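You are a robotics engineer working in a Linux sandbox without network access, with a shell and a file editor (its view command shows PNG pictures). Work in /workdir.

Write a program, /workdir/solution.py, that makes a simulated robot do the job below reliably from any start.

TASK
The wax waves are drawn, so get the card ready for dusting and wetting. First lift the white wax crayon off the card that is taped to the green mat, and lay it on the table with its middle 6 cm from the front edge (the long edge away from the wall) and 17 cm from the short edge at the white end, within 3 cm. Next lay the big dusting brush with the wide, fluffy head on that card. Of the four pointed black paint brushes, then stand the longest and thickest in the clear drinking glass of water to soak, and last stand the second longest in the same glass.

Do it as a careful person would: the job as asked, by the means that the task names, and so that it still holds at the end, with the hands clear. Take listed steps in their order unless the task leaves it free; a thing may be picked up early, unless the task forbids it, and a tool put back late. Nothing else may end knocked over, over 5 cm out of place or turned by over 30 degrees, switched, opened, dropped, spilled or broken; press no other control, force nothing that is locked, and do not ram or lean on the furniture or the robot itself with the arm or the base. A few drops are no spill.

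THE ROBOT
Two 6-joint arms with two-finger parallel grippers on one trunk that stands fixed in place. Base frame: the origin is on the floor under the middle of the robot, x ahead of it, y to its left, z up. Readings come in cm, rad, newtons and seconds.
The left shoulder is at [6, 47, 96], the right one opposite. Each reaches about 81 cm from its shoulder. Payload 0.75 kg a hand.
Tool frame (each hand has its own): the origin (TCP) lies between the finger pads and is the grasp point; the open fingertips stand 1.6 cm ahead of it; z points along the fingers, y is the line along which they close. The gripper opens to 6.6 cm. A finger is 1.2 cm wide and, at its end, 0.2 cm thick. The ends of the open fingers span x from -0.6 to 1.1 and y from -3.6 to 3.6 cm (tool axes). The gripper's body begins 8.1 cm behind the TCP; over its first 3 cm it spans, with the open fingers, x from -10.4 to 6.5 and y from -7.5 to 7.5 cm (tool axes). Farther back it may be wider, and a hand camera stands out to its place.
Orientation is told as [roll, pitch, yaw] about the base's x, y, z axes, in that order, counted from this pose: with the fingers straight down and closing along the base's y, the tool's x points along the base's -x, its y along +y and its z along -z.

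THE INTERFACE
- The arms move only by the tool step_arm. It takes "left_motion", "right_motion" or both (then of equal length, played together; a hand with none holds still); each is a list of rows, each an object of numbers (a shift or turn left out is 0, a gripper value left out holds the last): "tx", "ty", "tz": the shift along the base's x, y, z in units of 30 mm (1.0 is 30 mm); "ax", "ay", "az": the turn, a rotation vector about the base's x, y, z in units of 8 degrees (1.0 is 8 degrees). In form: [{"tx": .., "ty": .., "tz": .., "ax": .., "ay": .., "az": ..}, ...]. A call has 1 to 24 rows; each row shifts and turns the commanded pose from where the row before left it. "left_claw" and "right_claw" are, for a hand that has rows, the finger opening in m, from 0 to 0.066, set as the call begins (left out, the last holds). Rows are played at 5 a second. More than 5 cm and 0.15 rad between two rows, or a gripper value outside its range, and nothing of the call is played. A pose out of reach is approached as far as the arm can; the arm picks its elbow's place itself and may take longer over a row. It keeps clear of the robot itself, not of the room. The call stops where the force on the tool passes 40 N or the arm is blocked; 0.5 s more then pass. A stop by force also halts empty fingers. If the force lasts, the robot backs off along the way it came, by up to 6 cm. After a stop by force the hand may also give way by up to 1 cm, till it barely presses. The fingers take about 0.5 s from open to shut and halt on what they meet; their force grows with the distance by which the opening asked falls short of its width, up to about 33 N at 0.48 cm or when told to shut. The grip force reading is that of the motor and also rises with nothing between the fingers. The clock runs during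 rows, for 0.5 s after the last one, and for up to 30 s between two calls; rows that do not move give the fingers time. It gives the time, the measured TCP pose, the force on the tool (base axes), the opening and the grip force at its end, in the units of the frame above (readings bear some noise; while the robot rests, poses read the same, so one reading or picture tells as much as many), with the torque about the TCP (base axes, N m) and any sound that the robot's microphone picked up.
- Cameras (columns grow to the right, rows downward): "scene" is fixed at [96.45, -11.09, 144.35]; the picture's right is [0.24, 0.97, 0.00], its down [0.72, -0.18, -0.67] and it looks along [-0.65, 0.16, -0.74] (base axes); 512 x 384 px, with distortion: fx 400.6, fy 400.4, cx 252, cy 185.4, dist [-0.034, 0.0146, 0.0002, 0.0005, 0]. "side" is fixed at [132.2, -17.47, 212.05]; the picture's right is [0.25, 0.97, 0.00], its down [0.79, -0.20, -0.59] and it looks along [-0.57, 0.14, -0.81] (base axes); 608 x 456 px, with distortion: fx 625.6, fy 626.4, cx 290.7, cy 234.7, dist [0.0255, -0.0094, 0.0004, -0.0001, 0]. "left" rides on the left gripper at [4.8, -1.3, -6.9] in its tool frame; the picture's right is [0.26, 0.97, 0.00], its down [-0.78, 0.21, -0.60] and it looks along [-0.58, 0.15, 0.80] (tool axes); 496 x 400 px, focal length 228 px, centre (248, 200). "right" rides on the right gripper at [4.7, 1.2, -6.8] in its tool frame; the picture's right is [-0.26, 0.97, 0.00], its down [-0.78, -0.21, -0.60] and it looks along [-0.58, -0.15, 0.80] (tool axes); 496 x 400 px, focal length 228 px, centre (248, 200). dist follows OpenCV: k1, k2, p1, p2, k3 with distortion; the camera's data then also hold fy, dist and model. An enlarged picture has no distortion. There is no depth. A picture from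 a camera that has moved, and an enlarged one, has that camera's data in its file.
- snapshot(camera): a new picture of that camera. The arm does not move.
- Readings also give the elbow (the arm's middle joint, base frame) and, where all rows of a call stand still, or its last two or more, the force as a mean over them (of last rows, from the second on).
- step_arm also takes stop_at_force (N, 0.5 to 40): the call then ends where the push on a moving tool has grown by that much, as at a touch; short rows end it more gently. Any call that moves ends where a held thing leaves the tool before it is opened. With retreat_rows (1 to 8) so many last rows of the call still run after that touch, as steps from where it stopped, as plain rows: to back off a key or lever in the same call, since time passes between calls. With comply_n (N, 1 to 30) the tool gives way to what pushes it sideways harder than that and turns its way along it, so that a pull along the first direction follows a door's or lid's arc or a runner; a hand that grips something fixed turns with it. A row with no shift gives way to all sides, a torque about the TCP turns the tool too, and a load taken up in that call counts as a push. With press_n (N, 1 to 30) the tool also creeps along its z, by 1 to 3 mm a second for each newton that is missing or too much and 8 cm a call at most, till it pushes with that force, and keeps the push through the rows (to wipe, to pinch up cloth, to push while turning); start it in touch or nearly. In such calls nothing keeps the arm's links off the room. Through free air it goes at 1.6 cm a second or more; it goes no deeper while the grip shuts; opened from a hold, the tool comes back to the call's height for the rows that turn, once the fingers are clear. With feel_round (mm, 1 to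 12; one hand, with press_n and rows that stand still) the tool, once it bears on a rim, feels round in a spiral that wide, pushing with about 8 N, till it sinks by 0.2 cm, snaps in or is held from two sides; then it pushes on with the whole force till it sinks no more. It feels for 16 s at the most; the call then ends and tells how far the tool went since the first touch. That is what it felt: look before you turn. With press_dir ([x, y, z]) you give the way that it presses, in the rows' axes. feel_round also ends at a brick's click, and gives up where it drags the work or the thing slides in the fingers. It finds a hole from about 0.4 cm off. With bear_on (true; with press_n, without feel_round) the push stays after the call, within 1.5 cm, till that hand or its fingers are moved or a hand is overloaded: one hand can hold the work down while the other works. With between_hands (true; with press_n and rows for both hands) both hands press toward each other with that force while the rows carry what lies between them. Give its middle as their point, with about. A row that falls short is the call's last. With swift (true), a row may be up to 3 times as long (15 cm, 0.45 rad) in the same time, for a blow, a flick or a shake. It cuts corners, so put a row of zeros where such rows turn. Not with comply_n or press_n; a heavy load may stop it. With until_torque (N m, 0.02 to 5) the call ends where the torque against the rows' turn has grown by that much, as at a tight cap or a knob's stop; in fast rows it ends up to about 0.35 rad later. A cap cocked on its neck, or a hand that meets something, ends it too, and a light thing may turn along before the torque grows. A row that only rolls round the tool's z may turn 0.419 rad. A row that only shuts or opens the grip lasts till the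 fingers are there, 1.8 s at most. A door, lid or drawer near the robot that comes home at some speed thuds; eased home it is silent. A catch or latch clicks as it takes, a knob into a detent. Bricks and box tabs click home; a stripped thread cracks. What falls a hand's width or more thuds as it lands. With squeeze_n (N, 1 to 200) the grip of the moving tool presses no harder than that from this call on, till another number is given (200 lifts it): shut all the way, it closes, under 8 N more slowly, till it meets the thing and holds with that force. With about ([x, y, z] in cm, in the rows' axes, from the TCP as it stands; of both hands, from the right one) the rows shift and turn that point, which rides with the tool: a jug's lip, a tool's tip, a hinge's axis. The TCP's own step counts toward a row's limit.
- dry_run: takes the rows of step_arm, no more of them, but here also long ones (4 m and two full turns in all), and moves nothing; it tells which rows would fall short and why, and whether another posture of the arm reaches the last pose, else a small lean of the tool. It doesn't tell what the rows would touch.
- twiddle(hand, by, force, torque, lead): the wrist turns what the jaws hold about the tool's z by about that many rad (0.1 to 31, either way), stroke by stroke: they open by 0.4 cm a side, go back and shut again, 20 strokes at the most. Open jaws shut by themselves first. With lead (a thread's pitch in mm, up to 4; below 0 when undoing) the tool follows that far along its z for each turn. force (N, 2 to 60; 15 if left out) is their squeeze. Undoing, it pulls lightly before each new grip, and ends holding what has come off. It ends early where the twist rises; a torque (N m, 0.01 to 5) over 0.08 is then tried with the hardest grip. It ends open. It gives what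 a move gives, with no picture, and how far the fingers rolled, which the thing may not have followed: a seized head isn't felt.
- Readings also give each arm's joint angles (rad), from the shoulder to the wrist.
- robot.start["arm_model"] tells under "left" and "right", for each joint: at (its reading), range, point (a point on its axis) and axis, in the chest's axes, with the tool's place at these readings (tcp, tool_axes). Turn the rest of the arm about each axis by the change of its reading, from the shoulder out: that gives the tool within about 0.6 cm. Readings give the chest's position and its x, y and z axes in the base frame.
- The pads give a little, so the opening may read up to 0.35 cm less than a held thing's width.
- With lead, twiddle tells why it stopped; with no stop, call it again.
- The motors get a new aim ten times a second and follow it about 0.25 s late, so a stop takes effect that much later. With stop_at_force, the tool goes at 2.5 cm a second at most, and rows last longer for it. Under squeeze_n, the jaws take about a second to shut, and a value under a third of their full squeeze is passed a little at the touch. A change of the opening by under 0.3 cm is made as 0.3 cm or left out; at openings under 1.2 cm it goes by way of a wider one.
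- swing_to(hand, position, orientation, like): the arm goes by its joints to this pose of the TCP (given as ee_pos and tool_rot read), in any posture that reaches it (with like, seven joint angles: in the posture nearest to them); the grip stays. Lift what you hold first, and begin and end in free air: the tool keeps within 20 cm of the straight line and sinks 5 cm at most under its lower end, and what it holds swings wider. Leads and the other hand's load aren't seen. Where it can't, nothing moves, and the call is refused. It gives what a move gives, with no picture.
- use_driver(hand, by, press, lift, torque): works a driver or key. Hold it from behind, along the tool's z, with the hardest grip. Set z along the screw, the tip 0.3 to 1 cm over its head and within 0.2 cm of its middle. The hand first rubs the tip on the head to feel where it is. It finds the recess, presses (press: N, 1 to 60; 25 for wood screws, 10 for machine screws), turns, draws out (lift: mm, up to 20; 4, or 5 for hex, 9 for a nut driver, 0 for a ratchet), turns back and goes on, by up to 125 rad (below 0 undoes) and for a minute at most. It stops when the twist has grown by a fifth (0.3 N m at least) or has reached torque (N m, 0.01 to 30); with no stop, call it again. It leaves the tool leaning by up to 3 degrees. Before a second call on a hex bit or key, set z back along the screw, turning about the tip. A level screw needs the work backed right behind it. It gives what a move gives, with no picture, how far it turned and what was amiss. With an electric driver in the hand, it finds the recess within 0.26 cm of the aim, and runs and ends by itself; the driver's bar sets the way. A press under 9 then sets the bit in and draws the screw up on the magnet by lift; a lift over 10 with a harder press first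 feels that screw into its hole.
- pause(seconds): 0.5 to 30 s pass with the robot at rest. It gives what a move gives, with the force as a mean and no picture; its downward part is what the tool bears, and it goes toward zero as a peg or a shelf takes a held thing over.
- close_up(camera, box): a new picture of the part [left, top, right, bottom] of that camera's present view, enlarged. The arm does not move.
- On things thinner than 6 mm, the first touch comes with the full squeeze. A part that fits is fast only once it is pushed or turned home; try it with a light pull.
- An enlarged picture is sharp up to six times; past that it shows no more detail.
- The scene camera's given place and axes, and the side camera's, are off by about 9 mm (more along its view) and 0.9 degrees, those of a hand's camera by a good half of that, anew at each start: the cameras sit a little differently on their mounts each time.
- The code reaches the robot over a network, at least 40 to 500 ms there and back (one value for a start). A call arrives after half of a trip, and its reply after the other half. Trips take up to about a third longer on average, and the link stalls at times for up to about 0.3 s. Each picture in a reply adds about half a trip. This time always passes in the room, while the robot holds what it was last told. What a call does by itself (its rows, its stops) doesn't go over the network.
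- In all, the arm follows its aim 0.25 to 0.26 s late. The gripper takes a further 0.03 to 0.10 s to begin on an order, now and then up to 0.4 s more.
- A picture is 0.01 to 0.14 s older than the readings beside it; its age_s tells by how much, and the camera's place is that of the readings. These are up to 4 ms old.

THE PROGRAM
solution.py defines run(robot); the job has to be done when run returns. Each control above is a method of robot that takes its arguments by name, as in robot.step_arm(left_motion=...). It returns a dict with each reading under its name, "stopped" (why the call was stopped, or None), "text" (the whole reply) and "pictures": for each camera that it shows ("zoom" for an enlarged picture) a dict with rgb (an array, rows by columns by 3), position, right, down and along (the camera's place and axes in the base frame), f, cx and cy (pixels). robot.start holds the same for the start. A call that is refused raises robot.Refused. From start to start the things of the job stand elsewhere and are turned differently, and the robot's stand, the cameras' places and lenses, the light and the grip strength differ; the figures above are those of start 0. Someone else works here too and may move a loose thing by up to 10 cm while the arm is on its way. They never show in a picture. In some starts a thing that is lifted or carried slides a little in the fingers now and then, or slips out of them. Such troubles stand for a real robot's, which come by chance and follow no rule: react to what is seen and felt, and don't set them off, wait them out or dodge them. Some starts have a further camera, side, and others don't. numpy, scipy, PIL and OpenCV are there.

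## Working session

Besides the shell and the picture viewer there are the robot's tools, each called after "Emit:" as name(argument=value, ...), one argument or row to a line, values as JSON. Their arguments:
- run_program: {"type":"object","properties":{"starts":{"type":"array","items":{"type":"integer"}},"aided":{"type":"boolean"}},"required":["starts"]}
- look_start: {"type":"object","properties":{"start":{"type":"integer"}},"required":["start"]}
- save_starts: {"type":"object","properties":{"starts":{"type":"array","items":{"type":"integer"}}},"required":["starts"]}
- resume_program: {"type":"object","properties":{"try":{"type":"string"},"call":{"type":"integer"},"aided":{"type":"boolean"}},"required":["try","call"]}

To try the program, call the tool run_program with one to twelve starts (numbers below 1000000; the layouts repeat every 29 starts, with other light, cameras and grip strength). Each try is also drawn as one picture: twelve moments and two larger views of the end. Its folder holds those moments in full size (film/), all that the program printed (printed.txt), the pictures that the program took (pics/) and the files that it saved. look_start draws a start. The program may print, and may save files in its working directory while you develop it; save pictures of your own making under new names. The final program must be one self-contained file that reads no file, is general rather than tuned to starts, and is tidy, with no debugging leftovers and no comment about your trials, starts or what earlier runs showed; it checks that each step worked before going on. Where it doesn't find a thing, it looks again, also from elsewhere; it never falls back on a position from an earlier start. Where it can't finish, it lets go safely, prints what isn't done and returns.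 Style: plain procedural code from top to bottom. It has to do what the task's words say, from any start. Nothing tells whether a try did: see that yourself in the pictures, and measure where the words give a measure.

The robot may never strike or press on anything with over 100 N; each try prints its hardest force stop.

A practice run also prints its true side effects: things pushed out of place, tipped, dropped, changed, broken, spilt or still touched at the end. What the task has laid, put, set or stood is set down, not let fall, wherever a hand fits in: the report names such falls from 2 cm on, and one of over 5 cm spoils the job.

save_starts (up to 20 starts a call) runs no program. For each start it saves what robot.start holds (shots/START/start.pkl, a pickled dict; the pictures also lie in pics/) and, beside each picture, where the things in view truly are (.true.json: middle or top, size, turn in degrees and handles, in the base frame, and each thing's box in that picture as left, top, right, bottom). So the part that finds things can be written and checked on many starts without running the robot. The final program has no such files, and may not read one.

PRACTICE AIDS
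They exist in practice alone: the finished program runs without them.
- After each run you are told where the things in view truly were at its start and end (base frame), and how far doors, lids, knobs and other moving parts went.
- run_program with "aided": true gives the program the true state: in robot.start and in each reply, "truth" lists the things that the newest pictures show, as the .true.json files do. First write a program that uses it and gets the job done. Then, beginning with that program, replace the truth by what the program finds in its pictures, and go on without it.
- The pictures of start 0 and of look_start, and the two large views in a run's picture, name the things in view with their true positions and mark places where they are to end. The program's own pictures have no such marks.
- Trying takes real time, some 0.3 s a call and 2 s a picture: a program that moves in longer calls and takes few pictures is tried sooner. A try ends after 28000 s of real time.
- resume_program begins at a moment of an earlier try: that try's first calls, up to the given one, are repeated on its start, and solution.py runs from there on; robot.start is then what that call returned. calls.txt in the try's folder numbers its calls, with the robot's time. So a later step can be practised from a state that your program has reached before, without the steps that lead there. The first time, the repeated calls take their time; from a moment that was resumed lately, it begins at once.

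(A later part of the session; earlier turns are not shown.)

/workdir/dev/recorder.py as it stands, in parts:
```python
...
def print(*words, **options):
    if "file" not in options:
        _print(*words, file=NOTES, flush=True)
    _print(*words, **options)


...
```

```bash
cd /workdir && sed -n 520,1100p solution.py
```

```text
    drops = light[:, :-3] - light[:, 3:]
    share = (drops > 0.2).sum(-1) / np.maximum(np.isfinite(drops).sum(-1), 12)
    first = np.argmax(share > 0.5, 1)[:, None] + np.arange(4)
    near = np.take_along_axis(share, np.minimum(first, share.shape[1] - 1), 1)
    strength = near.sum(1) * (share > 0.5).any(1)
    edge = distances[0] + 0.25 * (dot(first, near) / np.maximum(near.sum(1), 1e-9) + 1.5)
    dark, short, front = (np.arange(360) + np.array([[0], [180], [270]])) % 360
    fits = (np.abs(edge[dark] + edge[short] - WHITE_END[0]) < 4) & (-dot(mat[:3, 3], ways[front, 0, 0]) > edge[front])
    scores = fits * strength[dark] * strength[short] * strength[front]
    best = np.argmax(scores)
    if scores[best] == 0:
        return None
    corner = mat[:3, 3] + (edge[best] - WHITE_END[0]) * ways[best, 0, 0] + edge[front[best]] * ways[front[best], 0, 0]
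    table = np.r_[corner, np.radians(best)]
    mat = np.linalg.inv(table_frame(table)) @ mat
    return np.r_[table, mat[:2, 3], yaw_of(mat)]


def edge_marks(start, end, spacing):
    """Pairs of close points along an edge that has its brighter side on the right."""
    start, end = np.array(start, float), np.array(end, float)
    shares = np.linspace(0.06, 0.94, spacing)[:, None, None] + np.array([[0], [1e-3]])
    return start + shares * (end - start)


def site_marks(site, eye):
    """Marks on the mat's outline and on those table edges whose side face is turned away from the eye."""
    marks = []
    for start, end in zip(MAT_CORNERS, np.roll(MAT_CORNERS, -1, 0)):
        height = MAT_THICKNESS * (np.cross(end - start, eye[0] - start)[2] > 0)
        marks.append(carry(mat_frame(site), edge_marks(start + height * UP, end + height * UP, 24)))
    table = table_frame(site)
    marks.append(carry(table, edge_marks([WHITE_END[0], 34, 0], [WHITE_END[0], 0, 0], 36)))
    if eye[1][1] > 0:
        marks.append(carry(table, edge_marks([WHITE_END[0], 0, 0], [0, 0, 0], 50)))
    if eye[1][0] > 0:
        marks.append(carry(table, edge_marks([0, 0, 0], [0, 55, 0], 50)))
    return np.concatenate(marks)


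def finger_marks(width):
    outline = FINGER_OUTLINE + [0, width / 2, 0]
    marks = np.concatenate([edge_marks(outline[k], outline[k + 1], count) for k, count in ((0, 10), (2, 4), (3, 10))])
    return np.concatenate([marks, marks[:, ::-1] * [1, -1, 1]])


def mark_pixels(view, marks):
    """Where marks given in the camera's axes show, and the direction toward their brighter side."""
    pixels = to_pixels(view, marks)
    along = unit(pixels[..., 1, :] - pixels[..., 0, :])
    return pixels[..., 0, :], np.stack([-along[..., 1], along[..., 0]], -1)


def nearest_edges(light, pixels, normals, reach):
    """How far from each mark the strongest rise in brightness within reach lies, and whether it is a clear one."""
    steps = np.arange(-reach - 2, reach + 2.1, 0.5)
    line = pixels[:, None] + steps[:, None] * normals[:, None] - 0.5
    profile = map_coordinates(light, [line[..., 1], line[..., 0]], order=1, mode="nearest")
    rise = gaussian_filter1d(profile, 1.5, order=1)[:, 3:-3] / profile.max(1, keepdims=True)
    peak = rise[:, 1:-1].argmax(1)
    before, top, after = np.take_along_axis(rise, peak[:, None] + np.arange(3), 1).T
    offset = steps[peak + 4] + 0.25 * np.clip((before - after) / np.minimum(before - 2 * top + after, -1e-9), -2, 2)
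    return offset, (top > 0.03) & (top >= np.maximum(before, after))


def search_edges(light, hidden_at, pixels, normals, jacobian, spread):
    """Among the changes that the spread allows, the one that lays the marks best on rises in brightness."""
    steps = np.arange(-90, 91)
    line = pixels[:, None] + steps[:, None] * normals[:, None]
    profile = np.log(map_coordinates(light, [line[..., 1] - 0.5, line[..., 0] - 0.5], order=1, mode="nearest"))
    random, root = np.random.default_rng(0), np.linalg.cholesky(spread)
    trials = np.zeros((1, len(spread)))
    for scale, blur in ((1.2, 4), (0.5, 3), (0.3, 2.5), (0.15, 2), (0.08, 1.5)):
        rise = np.clip(gaussian_filter1d(profile, blur, order=1) * blur, 0, 0.22)
        rise = np.where(hidden_at(line), 0.08, rise)
        trials = with_variants(random, trials, 4000, scale)
        offsets = np.clip(np.rint(trials @ (jacobian @ root).T) + 90, 0, 180).astype(np.intp)
        trials = trials[np.argsort(0.02 * dot(trials, trials) - rise[np.arange(len(pixels)), offsets].sum(1))[:40]]
    return root @ trials[0]


def calibrate(world, view, hidden, used, marks_at, wobble):
    """Fit marks to the picture's edges and, if they fit well, update the calibration as a Kalman filter does.

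    marks_at(values) gives the marks in the camera's axes for the used numbers of the calibration
    followed by this picture's own wobble. Returns that wobble, or None.
    """
    def hidden_at(pixels):
        return hidden[pixel_index(view, pixels)]

    known = world.covariance[np.ix_(used, used)]
    prior, spread = np.r_[world.calibration[used], np.zeros(6)], block_diag(known, np.diag(wobble ** 2))
    certainty, light = np.linalg.inv(spread), cv2.GaussianBlur(view.rgb[..., 0] + view.rgb[..., 2] + 20, (0, 0), 0.8)
    values = prior
    for reach in (None, 6, 4, 3, 2):
        pixels, normals = mark_pixels(view, marks_at(values))
        shown = ~hidden_at(pixels)
        if shown.sum() < 40:
            return None
        pixels, normals = pixels[shown], normals[shown]
        jacobian = slopes(lambda trial: dot(to_pixels(view, marks_at(trial)[shown, 0]), normals), values)
        if reach is None:
            values = prior + search_edges(light, hidden_at, pixels, normals, jacobian, spread)
            continue
        offsets, clear = nearest_edges(light, pixels, normals, reach)
        change = np.zeros(len(values))
        for _ in range(4):
            weighted = jacobian.T * clear / (1 + ((offsets - jacobian @ change) / (0.3 * reach)) ** 2)
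            posterior = np.linalg.inv(certainty + weighted @ jacobian)
            change = posterior @ (weighted @ offsets + certainty @ (prior - values))
        values = values + change
    matched = clear & (np.abs(offsets - jacobian @ change) < 1.2)
    if matched.mean() < 0.8 or (values - prior) @ certainty @ (values - prior) > 40:
        return None
    gain = world.covariance[:, used] @ np.linalg.inv(known)
    world.calibration = world.calibration + gain @ (values - prior)[:-6]
    world.covariance = world.covariance - gain @ (known - posterior[:-6, :-6]) @ gain.T
    return values[-6:]


def calibrate_on_fingers(world, view):
    """Learn how the hand camera sits on its mount from the outline of the fingers."""
    mount, marks = world.arms[view.camera].mount, finger_marks(opening(world, view.camera))
    wobble = calibrate(world, view, np.zeros_like(view.hidden), ERRORS[view.camera][:6],
                       lambda values: seen_from(mount @ nudge(values[:6]) @ nudge(values[6:]), marks),
                       np.array([0.05] * 3 + [0.001] * 3))
    place_view(world, view)
    return wobble is not None


def calibrate_on_site(world, view):
    """Learn where the camera and its arm truly are from the edges of the mat and the table."""
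    mat, table = mat_frame(world.calibration), table_frame(world.calibration)
    eye = [seen_from(pose, view.pose[None, :3, 3])[0] for pose in (mat, table)]
    points = site_marks(world.calibration, eye)[:, 0]
    along, inward, _ = seen_from(table, points).T
    apart = (mat_inset(mat, points) < -0.6) | (np.minimum(WHITE_END[0] - along, inward) > 0.6)

    def marks_at(values):
        camera = camera_pose(world, view, values[len(SITE):-6]) @ nudge(values[-6:])
        return seen_from(camera, site_marks(values, eye)[apart])

    wobble = calibrate(world, view, view.hidden, np.r_[SITE, ERRORS[view.camera]], marks_at,
                       np.array([0.02] * 3 + [0.0003] * 3 if view.camera == "scene" else [0.15] * 3 + [0.003] * 3))
    if wobble is not None:
        place_view(world, view, wobble)
    return wobble is not None


# ---------------------------------------------------------------- the shapes of the things

def table_height(world):
    return world.calibration[2]


def table_inset(world, points):
    """How far points lie inside the table's front and short edges."""
    return seen_from(table_frame(world.calibration), points)[..., :2].min(-1)


def ground_height(world, points):
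    """The height of the table or the mat under these points."""
    return table_height(world) + MAT_THICKNESS * (mat_inset(mat_frame(world.calibration), points) > 0)


def length(name):
    return PROFILES[name][-1][0]


def radius_at(name, along):
    """A rod's radius at distances from its middle. A rod's pose has its x axis toward the tip."""
    return np.interp(along + length(name) / 2, *np.array([row[:2] for row in PROFILES[name]]).T)


def rod_points(poses, along):
    return carry(poses, np.outer(along, [1, 0, 0]))


def rod_balls(name, poses):
    along = np.linspace(-0.5, 0.5, 21) * length(name)
    return make_balls(rod_points(poses, along), radius_at(name, along))


def rod_pose(middles, ways):
    across = unit(np.cross(UP, ways))
    return frame(np.stack([ways, across, np.cross(ways, across)], -1), middles)


def lying(world, name, middles, yaws):
    """Poses of a rod at rest on the table."""
    height, slope = RESTING[name]
    middles = middles * [1, 1, 0] + (ground_height(world, middles)[:, None] + height) * UP
    return rod_pose(middles, unit(heading(yaws) + slope * UP))


def standing(name, glass, bearings, leans, outward, sideways):
    """Poses of a brush with its tip on the glass's floor, so far off the centre, and its butt toward the bearing."""
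    toward = heading(bearings)
    tips = glass[:3, 3] + GLASS_FLOOR * UP - outward[:, None] * toward + sideways[:, None] * np.cross(UP, toward)
    ways = -np.sin(leans)[:, None] * toward - np.cos(leans)[:, None] * UP
    return rod_pose(tips - length(name) / 2 * ways, ways)


def resting_in_glass(name, glass, bearings, twists):
    """Poses of a brush that leans on the rim at these bearings, with its tip at the wall about opposite."""
    tips = glass[:3, 3] + GLASS_FLOOR * UP - 3.1 * heading(bearings + twists)
    ways = unit(tips - glass[:3, 3] - GLASS_HEIGHT * UP - (3.55 - 1.25 * radius_at(name, 0)) * heading(bearings))
    return rod_pose(tips - length(name) / 2 * ways, ways)


def end_on(eyes, poses):
    """The cosine of the angle between a rod and the line of sight to it."""
    return np.abs(dot(poses[..., :3, 0], unit(poses[..., :3, 3] - eyes)))


def is_upright(pose):
    return pose[2, 0] < -0.5


def thing_gaps(name, pose, balls):
    """Each ball's gap to a thing. The glass counts as solid."""
    x, y, z = np.moveaxis((balls[..., :3] - pose[:3, 3]) @ pose[:3, :3], -1, 0)
    if name == GLASS:
        return corner_gap(np.hypot(x, y) - GLASS_RIM - 0.4, z - GLASS_HEIGHT - 0.3) - balls[..., 3]
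    beyond = np.maximum(np.abs(x) - length(name) / 2, 0)
    return np.sqrt(beyond ** 2 + y ** 2 + z ** 2) - radius_at(name, x) - balls[..., 3]


# ---------------------------------------------------------------- finding the things

def add_channels(world, view):
    """Judge each pixel's colour against the table's white. Hidden pixels get NaN."""
    table = colours_at(view, on_table(world, *grid(np.arange(1, 47), np.arange(1, 50), [0])))
    table = table[np.isfinite(table[:, 0])]
    if len(table) > 300 or view.camera not in world.whites:
        world.whites[view.camera] = np.median(table if len(table) > 30 else view.rgb.reshape(-1, 3), 0)
    red, green, blue = cv2.split(cv2.GaussianBlur(view.rgb, (0, 0), 0.6) / world.whites[view.camera].astype(np.float32))
    light, warmth = (red + green + blue) / 3, (red - blue) / (red + blue + 0.05)
    span = int(4 * view.focal / (view.pose[2, 3] - table_height(world))) | 1
    lit = cv2.morphologyEx(cv2.medianBlur(light, 5), cv2.MORPH_CLOSE, np.ones((span, span)))
    shade, plain = light / np.clip(cv2.blur(lit, (5, 5)), 0.6, 1.15), ramp(green - red, 0.16, 0.08)
    matt = cv2.morphologyEx(shade, cv2.MORPH_OPEN, np.ones((span // 8 + 2,) * 2))
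    view.channels = np.empty(light.shape + (7,), np.float32)
    view.channels[..., IS_BLACK] = ramp(shade, 0.68, 0.38) * plain * ramp(red - blue, 0.24, 0.12)
    view.channels[..., IS_ORANGE] = ramp(warmth, 0.15, 0.3)
    view.channels[..., IS_JET] = ramp(matt, 0.42, 0.25) * plain
    view.channels[..., LOG_LIGHT] = np.log(light + 0.1)
    view.channels[..., COOLNESS] = cv2.GaussianBlur((green + blue - 2 * red) / (light + 0.1), (0, 0), 1.2)
    view.channels[..., DARKNESS] = ramp(shade, 0.95, 0.3) * plain
    view.channels[..., WARMTH] = warmth
    view.channels[view.hidden] = np.nan


def sample(view, points, channel):
    return view.channels[pixel_index(view, project(view, points)) + (channel,)]


def rod_samples(view, poses, along, offsets, channels):
    """A channel's values at places along a rod, and at each of them at offsets across it as the camera sees it."""
    across = unit(np.cross(poses[:, :3, 0], poses[:, :3, 3] - view.pose[:3, 3]))
    return sample(view, rod_points(poses, along)[:, :, None] + offsets[..., None] * across[:, None, None], channels)


def brush_evidence(view, name, poses, count, slack):
    """How well a view bears out a brush at these poses, and how much of it shows, both as shares of the whole."""
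    profile = PROFILES[name]
    distances = np.linspace(profile[0][0] + 0.1, length(name) - 0.5, count)
    looks = np.array([row[2] for row in profile])[np.searchsorted([row[0] for row in profile], distances) - 1]
    along = distances - length(name) / 2
    radii = np.maximum(radius_at(name, along), 0.15)
    offsets = np.c_[np.outer(np.maximum(radii / 2, radii - 0.28), [-1, 0, 1]), np.outer(radii + 0.3 + slack, [-1, 1])]
    values = rod_samples(view, poses, along, offsets, looks[:, :1].astype(int))
    inside, beside, painted = values[..., :3].mean(-1), values[..., 3:].max(-1), looks[:, 3] < 0
    scores = np.clip(looks[:, 1] * inside + looks[:, 2] * beside + looks[:, 3], painted - 2.0, painted * 1.0)
    return np.nansum(scores, -1) / painted.sum(), np.isfinite(scores[:, painted]).mean(-1)


def print_likeness(rows, along):
    """How well four rows along the crayon show its two printed bands alike, with no marks in two rows beside it."""
    count = len(along)
    band_pass = gaussian_filter1d(np.eye(count), count / 35) - gaussian_filter1d(np.eye(count), count / 5)
    rows, pattern = rows @ band_pass, unit(-np.interp(np.abs(along), *CRAYON_PRINT) @ band_pass)
    inside, skew, beside = rows[:, :4].mean(1), (rows[:, :2] - rows[:, 2:4]).mean(1), rows[:, 4:]
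    bands = inside @ (np.stack([along < 0, along > 0]) * pattern).T
    clutter = np.sort(dot(beside, beside)) @ [3, 0.4] + 0.3 * dot(skew, skew) + 0.001 * count
    likeness = (bands.sum(-1) - 0.25 * np.ptp(bands, axis=-1)) / np.sqrt(dot(inside, inside) + clutter)
    return 2.5 * likeness - 1.35 - ramp(inside.std(1), 0.2, 0.4)


def crayon_evidence(view, poses, count, slack):
< truncated lines 291-295 >
...ite(light).mean((1, 2)) > 0.85, 1, 0)
    weights = np.nan_to_num(np.maximum(ramp(cool, 0.3, 0.1), np.abs(offsets[:, None]) < aside))
    levels = np.nansum(light * weights, -1) / np.maximum(weights.sum(-1), 1)
    rows = np.nan_to_num(light - levels[..., None]) * weights
    butt, middle, tip = (rows[:, :4, part].mean((1, 2)) for part in (along < -3.45, np.abs(along) < 1.2, along > 3.45))
    too_dark = ramp(levels[:, :4].mean(1), -0.55, -1.0) + ramp(middle - np.minimum(butt, tip), 0.25, 0.7)
    too_green = ramp(np.nan_to_num(cool[:, 1:3]).mean(1).max(-1), 0.35, 0.8)
    return (print_likeness(rows, along) - too_dark - too_green) * share, share


def raised_evidence(view, name, rods, count):
    """How well a view bears out a paint brush off the table, by its dark handle, bright ferrule and orange hair.

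    The view may show it a little shifted and turned. Returns the scores and the poses as the view shows them.
    """
    shifts, turns = grid(np.arange(-0.6, 0.61, 0.2), [-0.04, 0, 0.04]).T
    across = unit(np.cross(rods[:, :3, 0], rods[:, :3, 3] - view.pose[:3, 3]))[:, None]
    poses = rod_pose(rods[:, None, :3, 3] + shifts[:, None] * across, rods[:, None, :3, 0] + turns[:, None] * across)
    distances = np.linspace(0.3, length(name) - 1, count)
    ferrule, hair = (next(row[0] for row in PROFILES[name] if row[2] == kind) for kind in (BARE, ORANGE))
    along = distances - length(name) / 2
    values = rod_samples(view, poses.reshape(-1, 4, 4), along, np.outer(radius_at(name, along) + 0.35, [0, -1, 1]),
                         np.where(distances > hair, WARMTH, LOG_LIGHT)[:, None])
    inside, rises = values[..., 0], values[..., 1:] - values[..., :1]
    rises = np.where(np.isnan(rises), rises[..., ::-1] / 2, rises)
    dark, warm = 2 * ramp(inside, -0.5, -0.82) - 1, 2 * ramp(inside, 0.15, 0.35) - 1
    as_handle = np.minimum(dark, np.clip(rises / 0.25, -1, 1).mean(-1))
    as_ferrule = np.minimum(-dark, ramp(rises, 0, -0.3).mean(-1))
    as_hair = 2 * np.minimum(warm, ramp(rises, 0, -0.15).mean(-1))
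    scores = np.select([distances < ferrule, distances < hair], [as_handle, as_ferrule], as_hair)
    scores = np.nan_to_num(scores).mean(-1).reshape(len(rods), -1) - 0.1 * shifts ** 2 - 20 * turns ** 2
    return scores.max(1), poses[np.arange(len(rods)), scores.argmax(1)]


def rod_evidence(view, name, poses, count=50, slack=0.0):
    if name == CRAYON:
        return crayon_evidence(view, poses, count, slack)
    return brush_evidence(view, name, poses, count, slack)


def merit(view, name, poses):
    """The evidence, with a brush's hidden parts counted as half right so that they don't push a fit aside."""
    score, shown = rod_evidence(view, name, poses)
    return score if name == CRAYON else score + (1 - shown) / 2


def rated(view, name, pose):
    """A fit: a pose, how well the part of the thing that shows bears it out, and how much shows."""
    score, shown = np.ravel(rod_evidence(view, name, pose[None]))
    return SimpleNamespace(pose=pose, quality=score / max(shown, 0.5), shown=shown)


def fit_rod(view, name, pose):
    """The pose of a lying rod near this one that fits best."""
    def rating(changes):
        return merit(view, name, pose @ nudge(changes)) - 0.003 * np.square(changes / LYING_SPREAD).sum(-1)

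    return rated(view, name, pose @ nudge(climb(rating, LYING_SPREAD)))


def follow_lying(world, view, name, pose):
    """The best fit of a rod that lies at this pose, elsewhere on its line, or turned round about its handle."""
    shifts, flips = grid(np.arange(-10, 10.1, 0.5), [0, 1]).T
    poses = lying(world, name, rod_points(pose, shifts - 0.36 * length(name) * flips), yaw_of(pose) + np.pi * flips)
    moves = np.abs(shifts) + 2 * flips
    there, elsewhere = poses[np.argmin(moves)], poses[np.argmax(merit(view, name, poses) - 0.06 * np.minimum(moves, 4))]
    fit = fit_rod(view, name, there)
    if np.abs(there - elsewhere).max() > 0.6:
        other = fit_rod(view, name, elsewhere)
        if other.quality > fit.quality and other.shown > min(fit.shown - 0.2, 0.8):
            return other
    return fit


def lying_candidates(world, view, name):
    """Poses about the table's white end with a brush's middle on a black line or a crayon's band on a dark spot."""
    far_end = WHITE_END[0] + (10 if name in (CRAYON, DUSTER) else 2)
    cells = on_table(world, *grid(np.arange(-2, far_end, 0.3), np.arange(-2, 56, 0.3), [RESTING[name][0] + 0.1]))
    ring = cells[:, None] + (radius_at(name, 0) + 0.8) * heading(np.arange(8) * np.pi / 4) @ view.pose[:3, :3].T
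    if name == CRAYON:
        spots, anchor = cells[sample(view, cells, DARKNESS) - np.sort(sample(view, ring, DARKNESS))[:, -2] > 0.12], 2.4
    else:
        channel = PROFILES[name][1][2][0]
        beside = np.nan_to_num(sample(view, ring, channel), nan=1).reshape(-1, 2, 4).max(1).min(1)
        spots, anchor = cells[sample(view, cells, channel) - beside > 0.5], 0.0
    spot, yaws = grid(np.arange(0, len(spots), len(spots) // 600 + 1), np.radians(np.arange(0, 360, 5))).T
    return lying(world, name, spots[spot.astype(int)] - anchor * heading(yaws), yaws)


def is_ruled_out(world, view, others, name, poses):
    """Whether a rod at these poses would lie in the place of another, or might be the glass or what stands in it."""
    balls, shares = rod_balls(name, poses), np.zeros(len(poses))
    for other, pose in others.items():
        if other != GLASS:
            shares += (thing_gaps(other, pose, balls) < -0.1).mean(-1)
        elif name == CRAYON or name in soaking(world):
            glass = make_balls(carry(pose, np.outer([3, 6, 9], UP)), GLASS_RIM)
            shares += blocked_share(view.pose[:3, 3], balls[..., :3], glass, 0.3)
    return shares > 0.3


def best_fits(view, name, poses):
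    """Fits from the four best of these poses that lie apart from each other, the best fit first."""
    poses, fits = poses[np.argsort(-rod_evidence(view, name, poses, slack=0.3)[0])], []
    while len(poses) and len(fits) < 4:
        fits.append(fit_rod(view, name, poses[0]))
        poses = poses[np.linalg.norm(poses[:, :3, 3] - poses[0, :3, 3], axis=1) > 4]
    return sorted(fits, key=lambda fit: -fit.quality * fit.shown)


def is_this_brush(world, view, name, fit):
    """Whether the fit shows from butt to hair, has orange hair, and isn't bettered by a brush of another size."""
    whole = rod_points(fit.pose, np.linspace(-0.55, 0.45, 20) * length(name))
    hair = rod_points(fit.pose, length(name) / 2 - np.linspace(1.2, 2.2, 5))
    if not is_visible(view, whole).all() or sample(view, hair, IS_ORANGE).mean() < 0.4:
        return False
    for rival in {DUSTER, THICK, MEDIUM, THIN} - {name}:
        quality = follow_lying(world, view, rival, fit.pose).quality
        if quality > fit.quality + 0.12 * (name != DUSTER and radius_at(rival, 0) < radius_at(name, 0)):
            return False
    return True


def closer_view(world, view, points):
    closer = take_view(world, view.camera, points)
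    place_view(world, closer, view.wobble)
    add_channels(world, closer)
    return closer


def search_lying(world, view, name, others):
    """The best fit of a rod anywhere on the table that a closer look bears out, or None."""
    poses = lying_candidates(world, view, name)
    poses = poses[np.argsort(-rod_evidence(view, name, poses, 16, 0.6)[0])[:800]]
    for fit in best_fits(view, name, poses[~is_ruled_out(world, view, others, name, poses)]):
        if fit.quality < DOUBTFUL_FIT or fit.shown < 0.9 or is_ruled_out(world, view, others, name, fit.pose[None])[0]:
            continue
        closer = closer_view(world, view, rod_points(fit.pose, np.array([-0.7, 0.7]) * length(name)))
        fit = follow_lying(world, closer, name, fit.pose)
        if fit.quality > SURE_FIT and (name == CRAYON or is_this_brush(world, closer, name, fit)):
            return fit
    return None


def strike_out(view, name, pose):
    """Hide a rod's picture, so that it can't be taken for another one."""
    along, struck = np.linspace(-0.55, 0.5, 80) * length(name), np.zeros(view.hidden.shape, np.uint8)
    for centre, radius in zip(seen_from(view.pose, rod_points(pose, along)), radius_at(name, along) + 0.15):
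        if centre[2] > 2:
            pixel = to_pixels(view, centre).astype(int).tolist()
            cv2.circle(struck, pixel, round(view.focal * radius / centre[2]), 1, -1)
    view.channels[struck > 0] = np.nan


def search_standing(world, view, name):
    """The pose in which a paint brush shows at rest in the glass, or None."""
    bearings, twists = grid(np.radians(np.arange(0, 360, 4)), np.radians(np.arange(-64, 65, 16))).T
    rods = resting_in_glass(name, world.things[GLASS], bearings, twists)
    scores, shown = raised_evidence(view, name, rods, 40)
    scores[end_on(view.pose[:3, 3], rods) > 0.975] = 0  # any dark spot would fit these
    best = np.argmax(scores - 0.05 * twists ** 2)
    strike_out(view, name, shown[best])
    return rods[best] if scores[best] > RAISED_FIT else None


def glass_evidence(view, places, count=32):
    """How well a view bears out the glass at these places, by its rim and its bluish water, and how much shows."""
    ring = heading(np.arange(count) * 2 * np.pi / count)[:, None]
    rim = ring * (GLASS_RIM + np.array([[0], [-0.4], [0.4]])) + GLASS_HEIGHT * UP
    water = ring * (WATER_RADIUS + np.array([[-0.5], [0.5]])) + WATER_LEVEL * UP
    light = sample(view, places[:, None, None] + rim, LOG_LIGHT)
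    cool = sample(view, places[:, None, None] + water, COOLNESS)
    rises = light[..., 1:] - light[..., :1]
    ridge = np.clip(np.maximum(rises.min(-1), -0.6 * rises.max(-1)) / 0.2, -0.3, 1)
    tint = np.clip((cool[..., 0] - cool[..., 1]) / 0.08, -1, 1) * (cool[..., 0] < 0.5)
    marks = np.concatenate([ridge, ridge, tint], -1)
    return np.nan_to_num(marks).mean(-1), np.isfinite(marks).mean(-1)


def fit_glass(view, place):
    place = place + climb(lambda shifts: glass_evidence(view, place + shifts)[0], np.array([0.4, 0.4, 0]), 120)
    score, shown = np.ravel(glass_evidence(view, place[None]))
    return SimpleNamespace(pose=frame(np.eye(3), place), quality=1.15 * score / max(shown, 0.5), shown=shown)


def search_glass(world, view):
    places = on_table(world, *grid(np.arange(0, 50, 0.4), np.arange(0, 45, 0.4), [0]))
    places = places[mat_inset(mat_frame(world.calibration), places) < -2.5]
    fit = fit_glass(view, places[glass_evidence(view, places, 16)[0].argmax()])
    return fit if fit.quality > GOOD_FIT and fit.shown > 0.6 else None


def soaking(world):
    return {name for name, pose in world.things.items() if is_upright(pose)}


def fit_near(world, views, name):
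    """The best fit of a thing at or near its last place, or None where no view shows that place."""
    known, fits = world.things[name], []
    for view in views:
        fit = fit_glass(view, known[:3, 3]) if name == GLASS else follow_lying(world, view, name, known)
        if fit.shown <= 0.5 and name != GLASS:  # where a rod is gone, its fit tends to slip behind the robot
            fit = rated(view, name, known)
        if fit.shown > 0.5:
            fits.append(fit)
            if fit.quality > SURE_FIT:
                break
    return max(fits, key=lambda fit: fit.quality, default=None)


def pose_change(old, new):
    return np.linalg.norm((old - new)[:2, 3]) + 5 * abs(np.sin(yaw_of(old) - yaw_of(new)))


def update_things(world, views, wanted):
    """Bring the poses of the things on the table up to date, and tell which are gone or are wanted and don't show.

    Each is sought near its last place first, and everywhere if that leaves a doubt. A weak fit
    only confirms the last place, and a brush that is plainly gone from there is forgotten.
    """
    names = [name for name in THINGS if not (world.load and name == world.load.name)]
    known = set(world.things) - soaking(world)
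    fits = {name: fit_near(world, views, name) if name in known else None for name in names}
    found = {name: fit.pose for name, fit in fits.items() if fit and fit.quality > SURE_FIT}
    sought = set(wanted) | set(names) - set(world.things)
    doubtful = [name for name, fit in fits.items() if name not in found and (name in sought or fit and fit.shown > 0.7)]
    for view, name in product(views, doubtful):
        if name not in found:
            others = {other: pose for other, pose in world.things.items() if other not in doubtful} | found
            fit = search_glass(world, view) if name == GLASS else search_lying(world, view, name, others)
            if fit and (not fits[name] or fit.quality > fits[name].quality + 0.1):
                found[name] = fit.pose
    for name in doubtful:
        if fits[name] and name not in found:
            if fits[name].quality > DOUBTFUL_FIT and pose_change(world.things[name], fits[name].pose) < 2:
                found[name] = world.things[name]
            elif fits[name].quality < -0.7 and name not in (CRAYON, GLASS):
                del world.things[name]
    for name in soaking(world) if GLASS in found else ():
        world.things[name] = shifted(world.things[name], (found[GLASS] - world.things[GLASS])[:3, 3])
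    world.things.update(found)
    return (set(wanted) - set(found)) | (known - set(world.things))


# ---------------------------------------------------------------- keeping clear

def other_hand(hand):
    return HANDS[1 - HANDS.index(hand)]


def arm_balls(arm, pose, width):
    return np.concatenate(arm_parts(arm, pose, width)[:-1], -2)


def present_balls(world, hand):
    return np.concatenate(arm_parts(world.arms[hand], tool_pose(world, hand), opening(world, hand)))


def fixed_gaps(world, hand, balls):
    """Each ball's gap to the robot's stand, the furniture at the sides and the other arm, less a reserve."""
    x, y, z, radius = np.moveaxis(balls, -1, 0)
    other = present_balls(world, other_hand(hand))[::-3]
    arm = (cdist(balls[..., :3].reshape(-1, 3), other[:, :3]) - other[:, 3]).min(1).reshape(x.shape)
    return np.minimum.reduce([corner_gap(x - STAND_FRONT, z - STAND_TOP) - 1, arm - 4,
                              corner_gap(FREE_SIDEWAYS - np.abs(y), z - FURNITURE_TOP)]) - radius


def gaps(world, hand, balls, ignore=(), table=True):
    """The least gap between a set of balls and everything round them."""
    least = fixed_gaps(world, hand, balls)
    if table:
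        least = np.minimum(least, balls[..., 2] - balls[..., 3] - table_height(world))
    for name, pose in world.things.items():
        if name not in ignore:
            least = np.minimum(least, thing_gaps(name, pose, balls))
    return least.min(-1)


def shortfall(value, wanted):
    """A cost that rises from 0 at the wanted value to 1 at nothing."""
    return np.maximum(1 - value / wanted, 0) ** 2


def strain(arm, angles):
    """The cost of a stretched elbow, with which the joints' friction reads as a large force on the tool."""
    return 4 * shortfall(angles[..., 2] - arm.crank, 0.9)
```

```bash
cd /workdir && cat > /tmp/unused.py <<'E'
import ast,collections,re
src=open('solution.py').read()
t=ast.parse(src)
names=collections.Counter(n.id for n in ast.walk(t) if isinstance(n,ast.Name) and isinstance(n.ctx,ast.Load))
for n in t.body:
    if isinstance(n,(ast.FunctionDef,ast.ClassDef)) and names[n.name]==0: print('unused def',n.name)
    if isinstance(n,ast.Assign):
        for x in ast.walk(n.targets[0]):
            if isinstance(x,ast.Name) and names[x.id]==0: print('unused const',x.id)
    if isinstance(n,(ast.Import,ast.ImportFrom)):
        for a in n.names:
            if names[a.asname or a.name]==0: print('unused import',a.name)
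for f in ast.walk(t):
    if isinstance(f,ast.FunctionDef):
        st={x.id for x in ast.walk(f) if isinstance(x,ast.Name) and isinstance(x.ctx,ast.Store)}|{a.arg for a in f.args.args}
        ld={x.id for x in ast.walk(f) if isinstance(x,ast.Name) and isinstance(x.ctx,ast.Load)}
        if st-ld-{'_'}: print(f.name,st-ld-{'_'})
import builtins
defined=set(dir(builtins))|{x.id for x in ast.walk(t) if isinstance(x,ast.Name) and isinstance(x.ctx,ast.Store)}|{f.name for f in ast.walk(t) if isinstance(f,(ast.FunctionDef,ast.ClassDef))}|{a.arg for a in ast.walk(t) if isinstance(a,ast.arg)}|{(a.asname or a.name) for n in ast.walk(t) if isinstance(n,(ast.Import,ast.ImportFrom)) for a in n.names}|{h.name for h in ast.walk(t) if isinstance(h,ast.ExceptHandler)}
print('undefined',set(names)-defined)
E
python /tmp/unused.py; grep -n "NOTE" src/*.py | head -50
```

```text
unused def run
undefined set()
src/20_arm.py:155:        NOTE(world, "leg", hand, "off", (tool_pose(world, hand) - target)[:3, 3], "turn", np.degrees(turn_between(target, tool_pose(world, hand))), quiet=np.abs((tool_pose(world, hand) - target)[:3, 3]).max() < 1.0)
src/30_cam.py:247:    NOTE(world, '  calibrate', view.camera, int(matched.sum()), len(matched), (values - prior) @ certainty @ (values - prior), quiet=matched.mean() >= 0.8 and (values - prior) @ certainty @ (values - prior) < 25)
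src/40_things.py:264:        NOTE(world, "  rival", name[:14], rival[:14], fit.quality, quality, quiet=quality < fit.quality - 0.15)
src/40_things.py:288:        NOTE(world, "  refused", view.camera, fit=fit, name=name)
src/40_things.py:309:    NOTE(world, "  standing", view.camera, fit=SimpleNamespace(pose=rods[best], quality=scores[best], shown=1), name=name)
src/40_things.py:352:        NOTE(world, "  follow", view.camera, fit=fit, name=name, quiet=fit.quality > SURE_FIT or fit.shown < 0.5)
src/40_things.py:380:            NOTE(world, "  search", view.camera, fit=fit, name=name)
src/60_look.py:54:    NOTE(world, "mat", score, shown, quiet=score > 0.85 * shown)
src/60_look.py:62:    NOTE(world, "mat search", trials[best] - world.calibration[MAT], scores[best], shown[best])
src/60_look.py:120:    NOTE(world, "changed", missing, list(world.things), np.array(shifts), quiet=not missing and max(shifts) < 1.2)
src/60_look.py:135:        NOTE(world, "hold", slides[best], swings[best], scores[best], fit=SimpleNamespace(pose=tool @ holds[best], quality=0, shown=0), name=load.name, quiet=count == 30, rods=tool @ holds, scores=scores, best=best)
src/60_look.py:137:    NOTE(world, "assumed", fit=SimpleNamespace(pose=tool @ load.hold, quality=0, shown=0), name=load.name)
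src/70_job.py:20:    NOTE(world, "plan", name, plan.hand, plan.grip[0], np.degrees(plan.grip[1:]), plan.cost)
src/70_job.py:27:    NOTE(world, "own", fit=fit, name=name)
src/70_job.py:49:    NOTE(world, "shut", hand, "off", (tool_pose(world, hand) - pose)[:3, 3], opening(world, hand), width, world.reading[hand + "_grip_force"])
src/70_job.py:67:    NOTE(world, "release", name=name, fit=SimpleNamespace(pose=world.things[name], quality=0, shown=0))
src/70_job.py:175:            NOTE(world, "round", missing, all=True)
```

```bash
cd /workdir && sed -n 1100,1400p solution.py
```

```text
def scene_eye(world):
    return np.array(world.robot.start["pictures"]["scene"]["position"])


def free_ways(start, end):
    """Joint paths that rise more or less on the way and turn the wrist early or late, with their costs."""
    lifts, timings = grid([0, 0.06, 0.12, 0.2, 0.3, 0.45, 0.6], [0, -1, 1]).T[..., None, None]
    shares = PROGRESS + timings * PROGRESS * (1 - PROGRESS) * [-1, -1, -1, 1, 1, 1]
    paths = start + shares * (end - start) - lifts * ARCH * np.eye(6)[1]
    return paths, 4 * lifts.ravel() + 0.1 * np.abs(timings.ravel())


def load_places(world, paths):
    """Where the load's middle is along these paths, at the height of its lower end."""
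    load = world.load
    rods = arm_chain(world.arms[load.hand], paths)[2] @ load.hold
    return rods[..., :3, 3] - length(load.name) / 2 * np.abs(rods[..., 2:3, 0]) * UP


def carrying_ways(world, start, end):
    """The free ways and level ones that bow aside or upward, with costs that keep a load low and over the table."""
    arm, free = world.arms[world.load.hand], free_ways(start, end)[0]
    places = load_places(world, free[:3])
    first, way = places[0, 0], places[0, -1] - places[0, 0]
    aside, up = grid([0, -4, 4, -8, 8, -13, 13], [0, 1.5, 3, 5, 8]).T[..., None, None, None]
    level = first + PROGRESS * way + ARCH * (aside * unit(np.cross(UP, way)) + up * UP)
    level = arm_angles(arm, shifted(arm_chain(arm, free[:3])[2], level - places))
    paths = np.concatenate([free, level.reshape(-1, *free.shape[1:])])
    places = load_places(world, paths)
    costs = 0.04 * (places[..., 2] - table_height(world)) + 0.1 * ramp(table_inset(world, places), 5, 0)
    costs += 3 * shortfall(joint_room(arm, paths), 0.2) + strain(arm, paths)
    return paths, costs.sum(-1) + 10 * np.square(np.diff(paths, axis=1)).sum((1, 2))


def travel(world, hand, goal):
    """Take the hand, with what it holds, through free air to this pose along the best of several ways."""
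    arm, loaded = world.arms[hand], world.load and world.load.hand == hand
    start, end = arm_angles(arm, tool_pose(world, hand)), arm_angles(arm, goal)
    paths, costs = carrying_ways(world, start, end) if loaded else free_ways(start, end)
    poses = arm_chain(arm, paths)[2]
    balls = arm_balls(arm, poses, opening(world, hand))
    if loaded:
        balls = np.concatenate([balls, rod_balls(world.load.name, poses @ world.load.hold)], -2)
    clear = gaps(world, hand, balls)
    best = np.argmin(costs + 3 * shortfall(clear, 4).sum(-1))
    if clear[best].min() < min(0, clear[best, 0] - 0.3):
        raise Trouble("there is no free way for the %s hand" % hand)
    follow(world, hand, paths[best], 2.5 if world.load else 4.0)


# ---------------------------------------------------------------- places to look from

def viewpoints(arm, eyes, target):
    """Tool poses, in all rolls, with the camera at one of these places and the target near the finger tips."""
    eye, roll, tilt = grid(np.arange(len(eyes)), np.arange(16) * np.pi / 8, [0.22, 0.42]).T
    eyes = eyes[eye.astype(int)]
    ways = unit(target - eyes)
    across = unit(np.cross([1.0, 0.1, 0.0], ways))
    axes = np.stack([np.cross(across, ways), across, ways], -1) @ turn_about(2, roll) @ turn_about(1, tilt)
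    poses = frame(axes, eyes - axes @ arm.mount[:3, 3])
    return poses[joint_room(arm, arm_angles(arm, poses)) > 0.15]


def viewing_costs(world, hand, poses, points):
    """The costs of a cramped posture, of a long way to it and of points that the hand's camera would not see."""
    arm = world.arms[hand]
    angles, cameras, balls = arm_angles(arm, poses), poses @ arm.mount, arm_balls(arm, poses, OPEN)
    local, clear = seen_from(cameras, points), gaps(world, hand, balls)
    unseen = np.any(np.abs(local[..., :2]) > local[..., 2:] * [1.0, 0.8], -1).mean(-1)
    for cover in (balls[:, :2 * len(FINGER_BALLS)], present_balls(world, other_hand(hand))):
        unseen += blocked_share(cameras[:, :3, 3], points, cover)
    costs = 3 * shortfall(joint_room(arm, angles), 0.5) + strain(arm, angles) + 5 * shortfall(clear, 4) + 4 * unseen
    return np.where(clear > 1, costs + 0.1 * np.abs(angles - read_angles(world, hand)).sum(-1), np.inf)


def watch(world, hand, points):
    """Park the hand at its side, open and out of the fixed camera's way, with its own camera on these points."""
    arm = world.arms[hand]
    eyes = grid([22, 30, 38], np.sign(arm.shoulder[1]) * np.array([35, 41]), [110, 118])
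    poses = viewpoints(arm, eyes, points.mean(0))
    costs = viewing_costs(world, hand, poses, points)
    costs += 8 * blocked_share(scene_eye(world), points, arm_balls(arm, poses, OPEN))
    if not np.isfinite(costs.min()):
        raise Trouble("the %s hand has no free place to wait in" % hand)
    if np.abs(arm_angles(arm, poses[np.argmin(costs)]) - read_angles(world, hand)).max() > 0.12:
        travel(world, hand, poses[np.argmin(costs)])
    if opening(world, hand) < OPEN - 0.5:
        set_opening(world, hand, OPEN, 1)


def inspect(world, hands, points, earlier):
    """Bring one of these hands to see the points against the white table, in a posture unlike the earlier ones."""
    target, options = points.mean(0), []
    for hand in hands:
        arm = world.arms[hand]
        poses = viewpoints(arm, target + grid(np.arange(-24, 19, 6), np.arange(-18, 19, 6), [30]), target)
        eyes = carry(poses, arm.mount[None, :3, 3])
        behind = eyes + (points - eyes) * (eyes[..., 2:] - table_height(world)) / (eyes[..., 2:] - points[:, 2:])
        costs = viewing_costs(world, hand, poses, points) + np.linalg.norm(eyes[:, 0] - target, axis=1) / 8
        costs += 5 * (table_inset(world, behind) < 1).mean(-1)
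        for name in soaking(world):
            costs += 4 * ramp(end_on(eyes[:, 0], world.things[name]), 0.85, 0.97)
        for angles in earlier[hand]:
            changes = (arm_angles(arm, poses) - angles) * [2, 2, 1.5, 1.5, 1.5, 0.7]
            costs += 4 * shortfall(np.linalg.norm(changes, axis=1), 3)
        options += [(cost, hand, pose) for cost, pose in zip(costs, poses) if np.isfinite(cost)]
    if not options:
        raise Trouble("there is no free place to look from")
    _, hand, pose = min(options, key=lambda option: option[0])
    travel(world, hand, pose)
    earlier[hand].append(read_angles(world, hand))
    return hand


# ---------------------------------------------------------------- grips and deliveries

def backed_off(poses, distance):
    return shifted(poses, -np.asarray(distance)[..., None] * poses[..., :3, 2])


def grip_poses(world, name, grips):
    """For grips (place along the rod, pitch toward its tip, roll, half turn): tool poses with the finger tips
    on the ground, and the rod's poses in the tool's axes."""
    along, pitch, roll, half_turn = grips.T
    rods = turned(world.things[name], 0, roll)
    axes = rods[:, :3, :3] @ turn_about(1, np.pi - pitch) @ turn_about(2, half_turn)
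    places = rod_points(world.things[name], along)
    poses = frame(axes, places - axes @ FINGER_TIP)
    tips = FINGER_BALLS[:2]
    lowest = (carry(poses, tips[:, :3] * [1, 0, 1])[..., 2] - tips[:, 3]).min(1)
    lowest -= (radius_at(name, along) + 0.1) * np.abs(axes[:, 2, 1])
    bite = (lowest - ground_height(world, places)) / -axes[:, 2, 2]
    poses = backed_off(poses, -np.clip(bite, 0.1, 1.3))
    return poses, np.linalg.inv(poses) @ rods


def grip_width(name, along):
    return 2 * radius_at(name, along)


def reach_costs(arm, poses):
    angles = arm_angles(arm, poses)
    room = joint_room(arm, angles)
    return np.where(room > 0.06, 5 * shortfall(room, 0.6) + strain(arm, angles), np.inf)


def gap_costs(gap, wanted):
    return np.where(gap > -0.15, 4 * shortfall(gap, wanted), np.inf)


def hand_gaps(world, hand, poses, width, ignore):
    """The gap round the arm, whose fingers alone may touch the table."""
    balls = arm_balls(world.arms[hand], poses, width)
    above = (balls[..., 2] - balls[..., 3])[..., 2 * len(FINGER_BALLS):].min(-1) - table_height(world)
    return np.minimum(gaps(world, hand, balls, ignore, table=False), above - 1)


def grip_options(world, hand, name):
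    """Grips that this hand can reach, with their costs."""
    grips = grid(GRIP_PLACES[name], GRIP_PITCHES, GRIP_ROLLS, [0, np.pi])
    poses = grip_poses(world, name, grips)[0]
    arm, place = world.arms[hand], grips[:, 0] - GRIP_PLACES[name][0]
    pitch, roll = np.abs(grips[:, 1:3].T)
    costs = 0.1 * place ** 2 + (pitch / 0.55) ** 4 + (pitch / 0.9) ** 2 + (roll / 0.25) ** 2 + 25 * pitch * roll ** 2
    costs += 2 * ramp(roll, 0.46, 0.53) + reach_costs(arm, poses) + 0.3 * reach_costs(arm, backed_off(poses, HOVER))
    keep = np.argsort(costs)[:min(400, np.isfinite(costs).sum())]
    grips, poses, costs = grips[keep], poses[keep], costs[keep]
    width = grip_width(name, GRIP_PLACES[name][0]) + GRIP_PLAY
    down = np.min([hand_gaps(world, hand, backed_off(poses, back), width, [name]) for back in (0, HOVER / 2)], 0)
    over = hand_gaps(world, hand, backed_off(poses, HOVER), OPEN, [name])
    lifted = gaps(world, hand, rod_balls(name, shifted(world.things[name], -HOVER / 2 * poses[:, :3, 2])), [name])
    costs += gap_costs(down, 1.5) + 0.5 * gap_costs(over, 2) + 0.5 * shortfall(lifted, 1)
    return [SimpleNamespace(hand=hand, grip=grip, cost=cost) for grip, cost in zip(grips, costs) if np.isfinite(cost)]


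def crayon_goal(world):
    return on_table(world, CRAYON_GOAL + (0,))[0]


def crayon_miss(world, poses):
    """How far the crayon's middle may be from its goal; it lies a little to either side of the label's middle."""
    return np.linalg.norm((rod_points(poses, [-0.6, 0.6]) - crayon_goal(world))[..., :2], axis=-1).max(-1)


def crayon_places(world):
    """Poses round the crayon's goal, as near to it as the things that lie there allow."""
    distance, bearing, yaw = grid([0, 0.8, 1.4, 1.8, 2.1, 2.3], np.arange(16) * np.pi / 8, np.arange(36) * np.pi / 18).T
    poses = lying(world, CRAYON, crayon_goal(world) + distance[:, None] * heading(bearing), yaw)
    balls = rod_balls(CRAYON, poses)
    gap = np.min([thing_gaps(name, pose, balls).min(-1) for name, pose in world.things.items() if name != CRAYON], 0)
    miss, inset = crayon_miss(world, poses), table_inset(world, balls[..., :3]).min(-1)
    costs = 0.5 * miss ** 2 + 9 * ramp(miss, 2.1, 2.9) + 2 * gap_costs(gap, 2.5) + 4 * shortfall(inset, 2)
    keep = np.argsort(np.where((distance == 0) & (bearing > 0), np.inf, costs))[:300]
    return poses[keep], costs[keep]


def duster_places(world):
    """Poses along the card that bring both the belly and the head of the dusting brush onto it."""
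    mat = mat_frame(world.calibration)
    back, aside, yaw = grid([0.8, 1.7, 2.5], [0, -1.2, 1.2], np.arange(36) * np.pi / 18).T
    ways = heading(yaw_of(mat) + yaw)
    middles = mat[:3, 3] - back[:, None] * ways + aside[:, None] * np.cross(UP, ways)
    poses = lying(world, DUSTER, middles, yaw_of(mat) + yaw)
    return poses, 0.6 * (back - 1.7) ** 2 + 0.5 * aside ** 2 + 6 * np.cos(yaw) ** 2


def brush_places(world, name):
    """Poses of a paint brush that leans in the glass much as it will rest there."""
    styles = np.array([[0.52, 2.2, 0, 0], [0.45, 1.8, 1.4, 0.5], [0.45, 1.8, -1.4, 0.5], [0.35, 1.7, 0, 1],
                       [0.3, 1.2, 1.7, 2], [0.3, 1.2, -1.7, 2]])  # lean, outward, sideways, cost
    style, bearing = grid(np.arange(len(styles)), np.arange(24) * np.pi / 12).T
    lean, outward, sideways, costs = styles[style.astype(int)].T
    poses = shifted(standing(name, world.things[GLASS], bearing, lean, outward, sideways), 0.3 * UP)
    if name == THICK and MEDIUM in world.things:  # leave room for the hand that takes the next brush
        butts = world.things[GLASS][:3, 3] + 10 * heading(bearing)
        next_grip = rod_points(world.things[MEDIUM], GRIP_PLACES[MEDIUM][:1])
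        costs = costs + 4 * shortfall(np.linalg.norm(butts - next_grip, axis=1), 22)
    return poses, costs


def entry_shifts(name, rods):
    """From where a rod is to end to where its way down begins: a paint brush's with its tip over the glass."""
    if name not in (THICK, MEDIUM):
        return np.broadcast_to(5 * UP, rods[..., :3, 3].shape)
    return (GLASS_HEIGHT - GLASS_FLOOR + 3) * UP - 5.2 * rods[..., :3, 0] * [1, 1, 0]


def plan_delivery(world, hand, name, hold, near=None):
    """The best pose for the rod at its goal, rolled as the hand would have it, and its cost."""
    arm, in_glass = world.arms[hand], name in (THICK, MEDIUM)
    if in_glass:
        rods, costs = brush_places(world, name)
        rolls, roll_weight = np.arange(24) * np.pi / 12, 0
    else:
        rods, costs = crayon_places(world) if name == CRAYON else duster_places(world)
        rolls, roll_weight = np.radians([0, 8, -8, 16, -16, 24, -24]), 11
    rods, costs = turned(rods[:, None], 0, rolls).reshape(-1, 4, 4), (costs[:, None] + roll_weight * rolls ** 2).ravel()
    poses, shifts = rods @ np.linalg.inv(hold), entry_shifts(name, rods)
    costs += reach_costs(arm, poses) + 0.5 * reach_costs(arm, shifted(poses, shifts))
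    costs += 2 * ramp(poses[:, 2, 2], -0.6, 0.1) ** 2
    if near is not None:
        costs += 0.3 * np.abs(arm_angles(arm, shifted(poses, shifts)) - near).sum(-1)
    for stage, count in enumerate((500, 60)):
        keep = np.argsort(costs)[:min(count, np.isfinite(costs).sum())]
        rods, poses, shifts, costs = rods[keep], poses[keep], shifts[keep], costs[keep]
        if not len(keep):
            return None, np.inf
        if stage == 0:
            costs += gap_costs(hand_gaps(world, hand, poses, 2.2, [name]), 2)
            costs += 0.5 * shortfall(gaps(world, hand, rod_balls(name, rods), [name, GLASS], table=False), 0.8)
    way = [shifted(poses, shifts), shifted(poses, shifts / 2), backed_off(poses, HOVER / 2), backed_off(poses, HOVER)]
    costs += gap_costs(np.min([hand_gaps(world, hand, pose, 3, [name]) for pose in way], 0), 2)
    costs += 0.3 * reach_costs(arm, way[-1])
    lowered = np.concatenate([rod_balls(name, shifted(rods, share * shifts)) for share in (0, 0.25, 0.5, 0.75, 1)], 1)
    costs += 1.5 * shortfall(gaps(world, hand, lowered, [name, GLASS], table=False), 0.8)
    if in_glass:
        lower_half = rod_points(way[0] @ hold, np.linspace(0, 9, 5))
        costs += 1.5 * blocked_share(scene_eye(world), lower_half, arm_balls(arm, way[0], 1))
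    best = np.argmin(costs)
    return rods[best], costs[best]


def plan_grip(world, name):
    """The hand and the grip that serve best both for taking the rod and for delivering it."""
    options = grip_options(world, "left", name) + grip_options(world, "right", name)
    best, least, deliveries = None, np.inf, {}
    for option in sorted(options, key=lambda option: option.cost):
        kind = (option.hand, *option.grip[[0, 1, 3]])
        if option.cost > least - 1 or kind in deliveries or len(deliveries) >= (24 if best else 80):
            continue
        deliveries[kind] = plan_delivery(world, option.hand, name, grip_poses(world, name, option.grip[None])[1][0])[1]
        if option.cost + deliveries[kind] < least:
            best, least = option, option.cost + deliveries[kind]
    if best is None:
        raise Trouble("no hand can take the %s to its place" % name)
    return best


# ---------------------------------------------------------------- looking

def work_area(world):
    """Points over the table's white end, some of them as high as the glass, and the mat's corners."""
    low, high = grid(np.linspace(-2, 48, 6), np.linspace(-2, 44, 6), [0]), grid([0, 12], [0, 20, 40], [10])
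    return np.r_[on_table(world, *low, *high), carry(mat_frame(world.calibration), 1.2 * MAT_CORNERS)]


def park(world, points):
    for hand in sorted(HANDS, key=lambda hand: tool_pose(world, hand)[2, 3]):
        watch(world, hand, points)


def survey(world):
    """Find the table and calibrate all three cameras on it."""
    park(world, grid(np.linspace(22, 70, 6), np.linspace(-28, 28, 6), [USUAL_TABLE_HEIGHT]))
    for camera in CAMERAS:
        view = take_view(world, camera)
        site = find_site(view)
        if site is not None:
            world.calibration[SITE] = site
```

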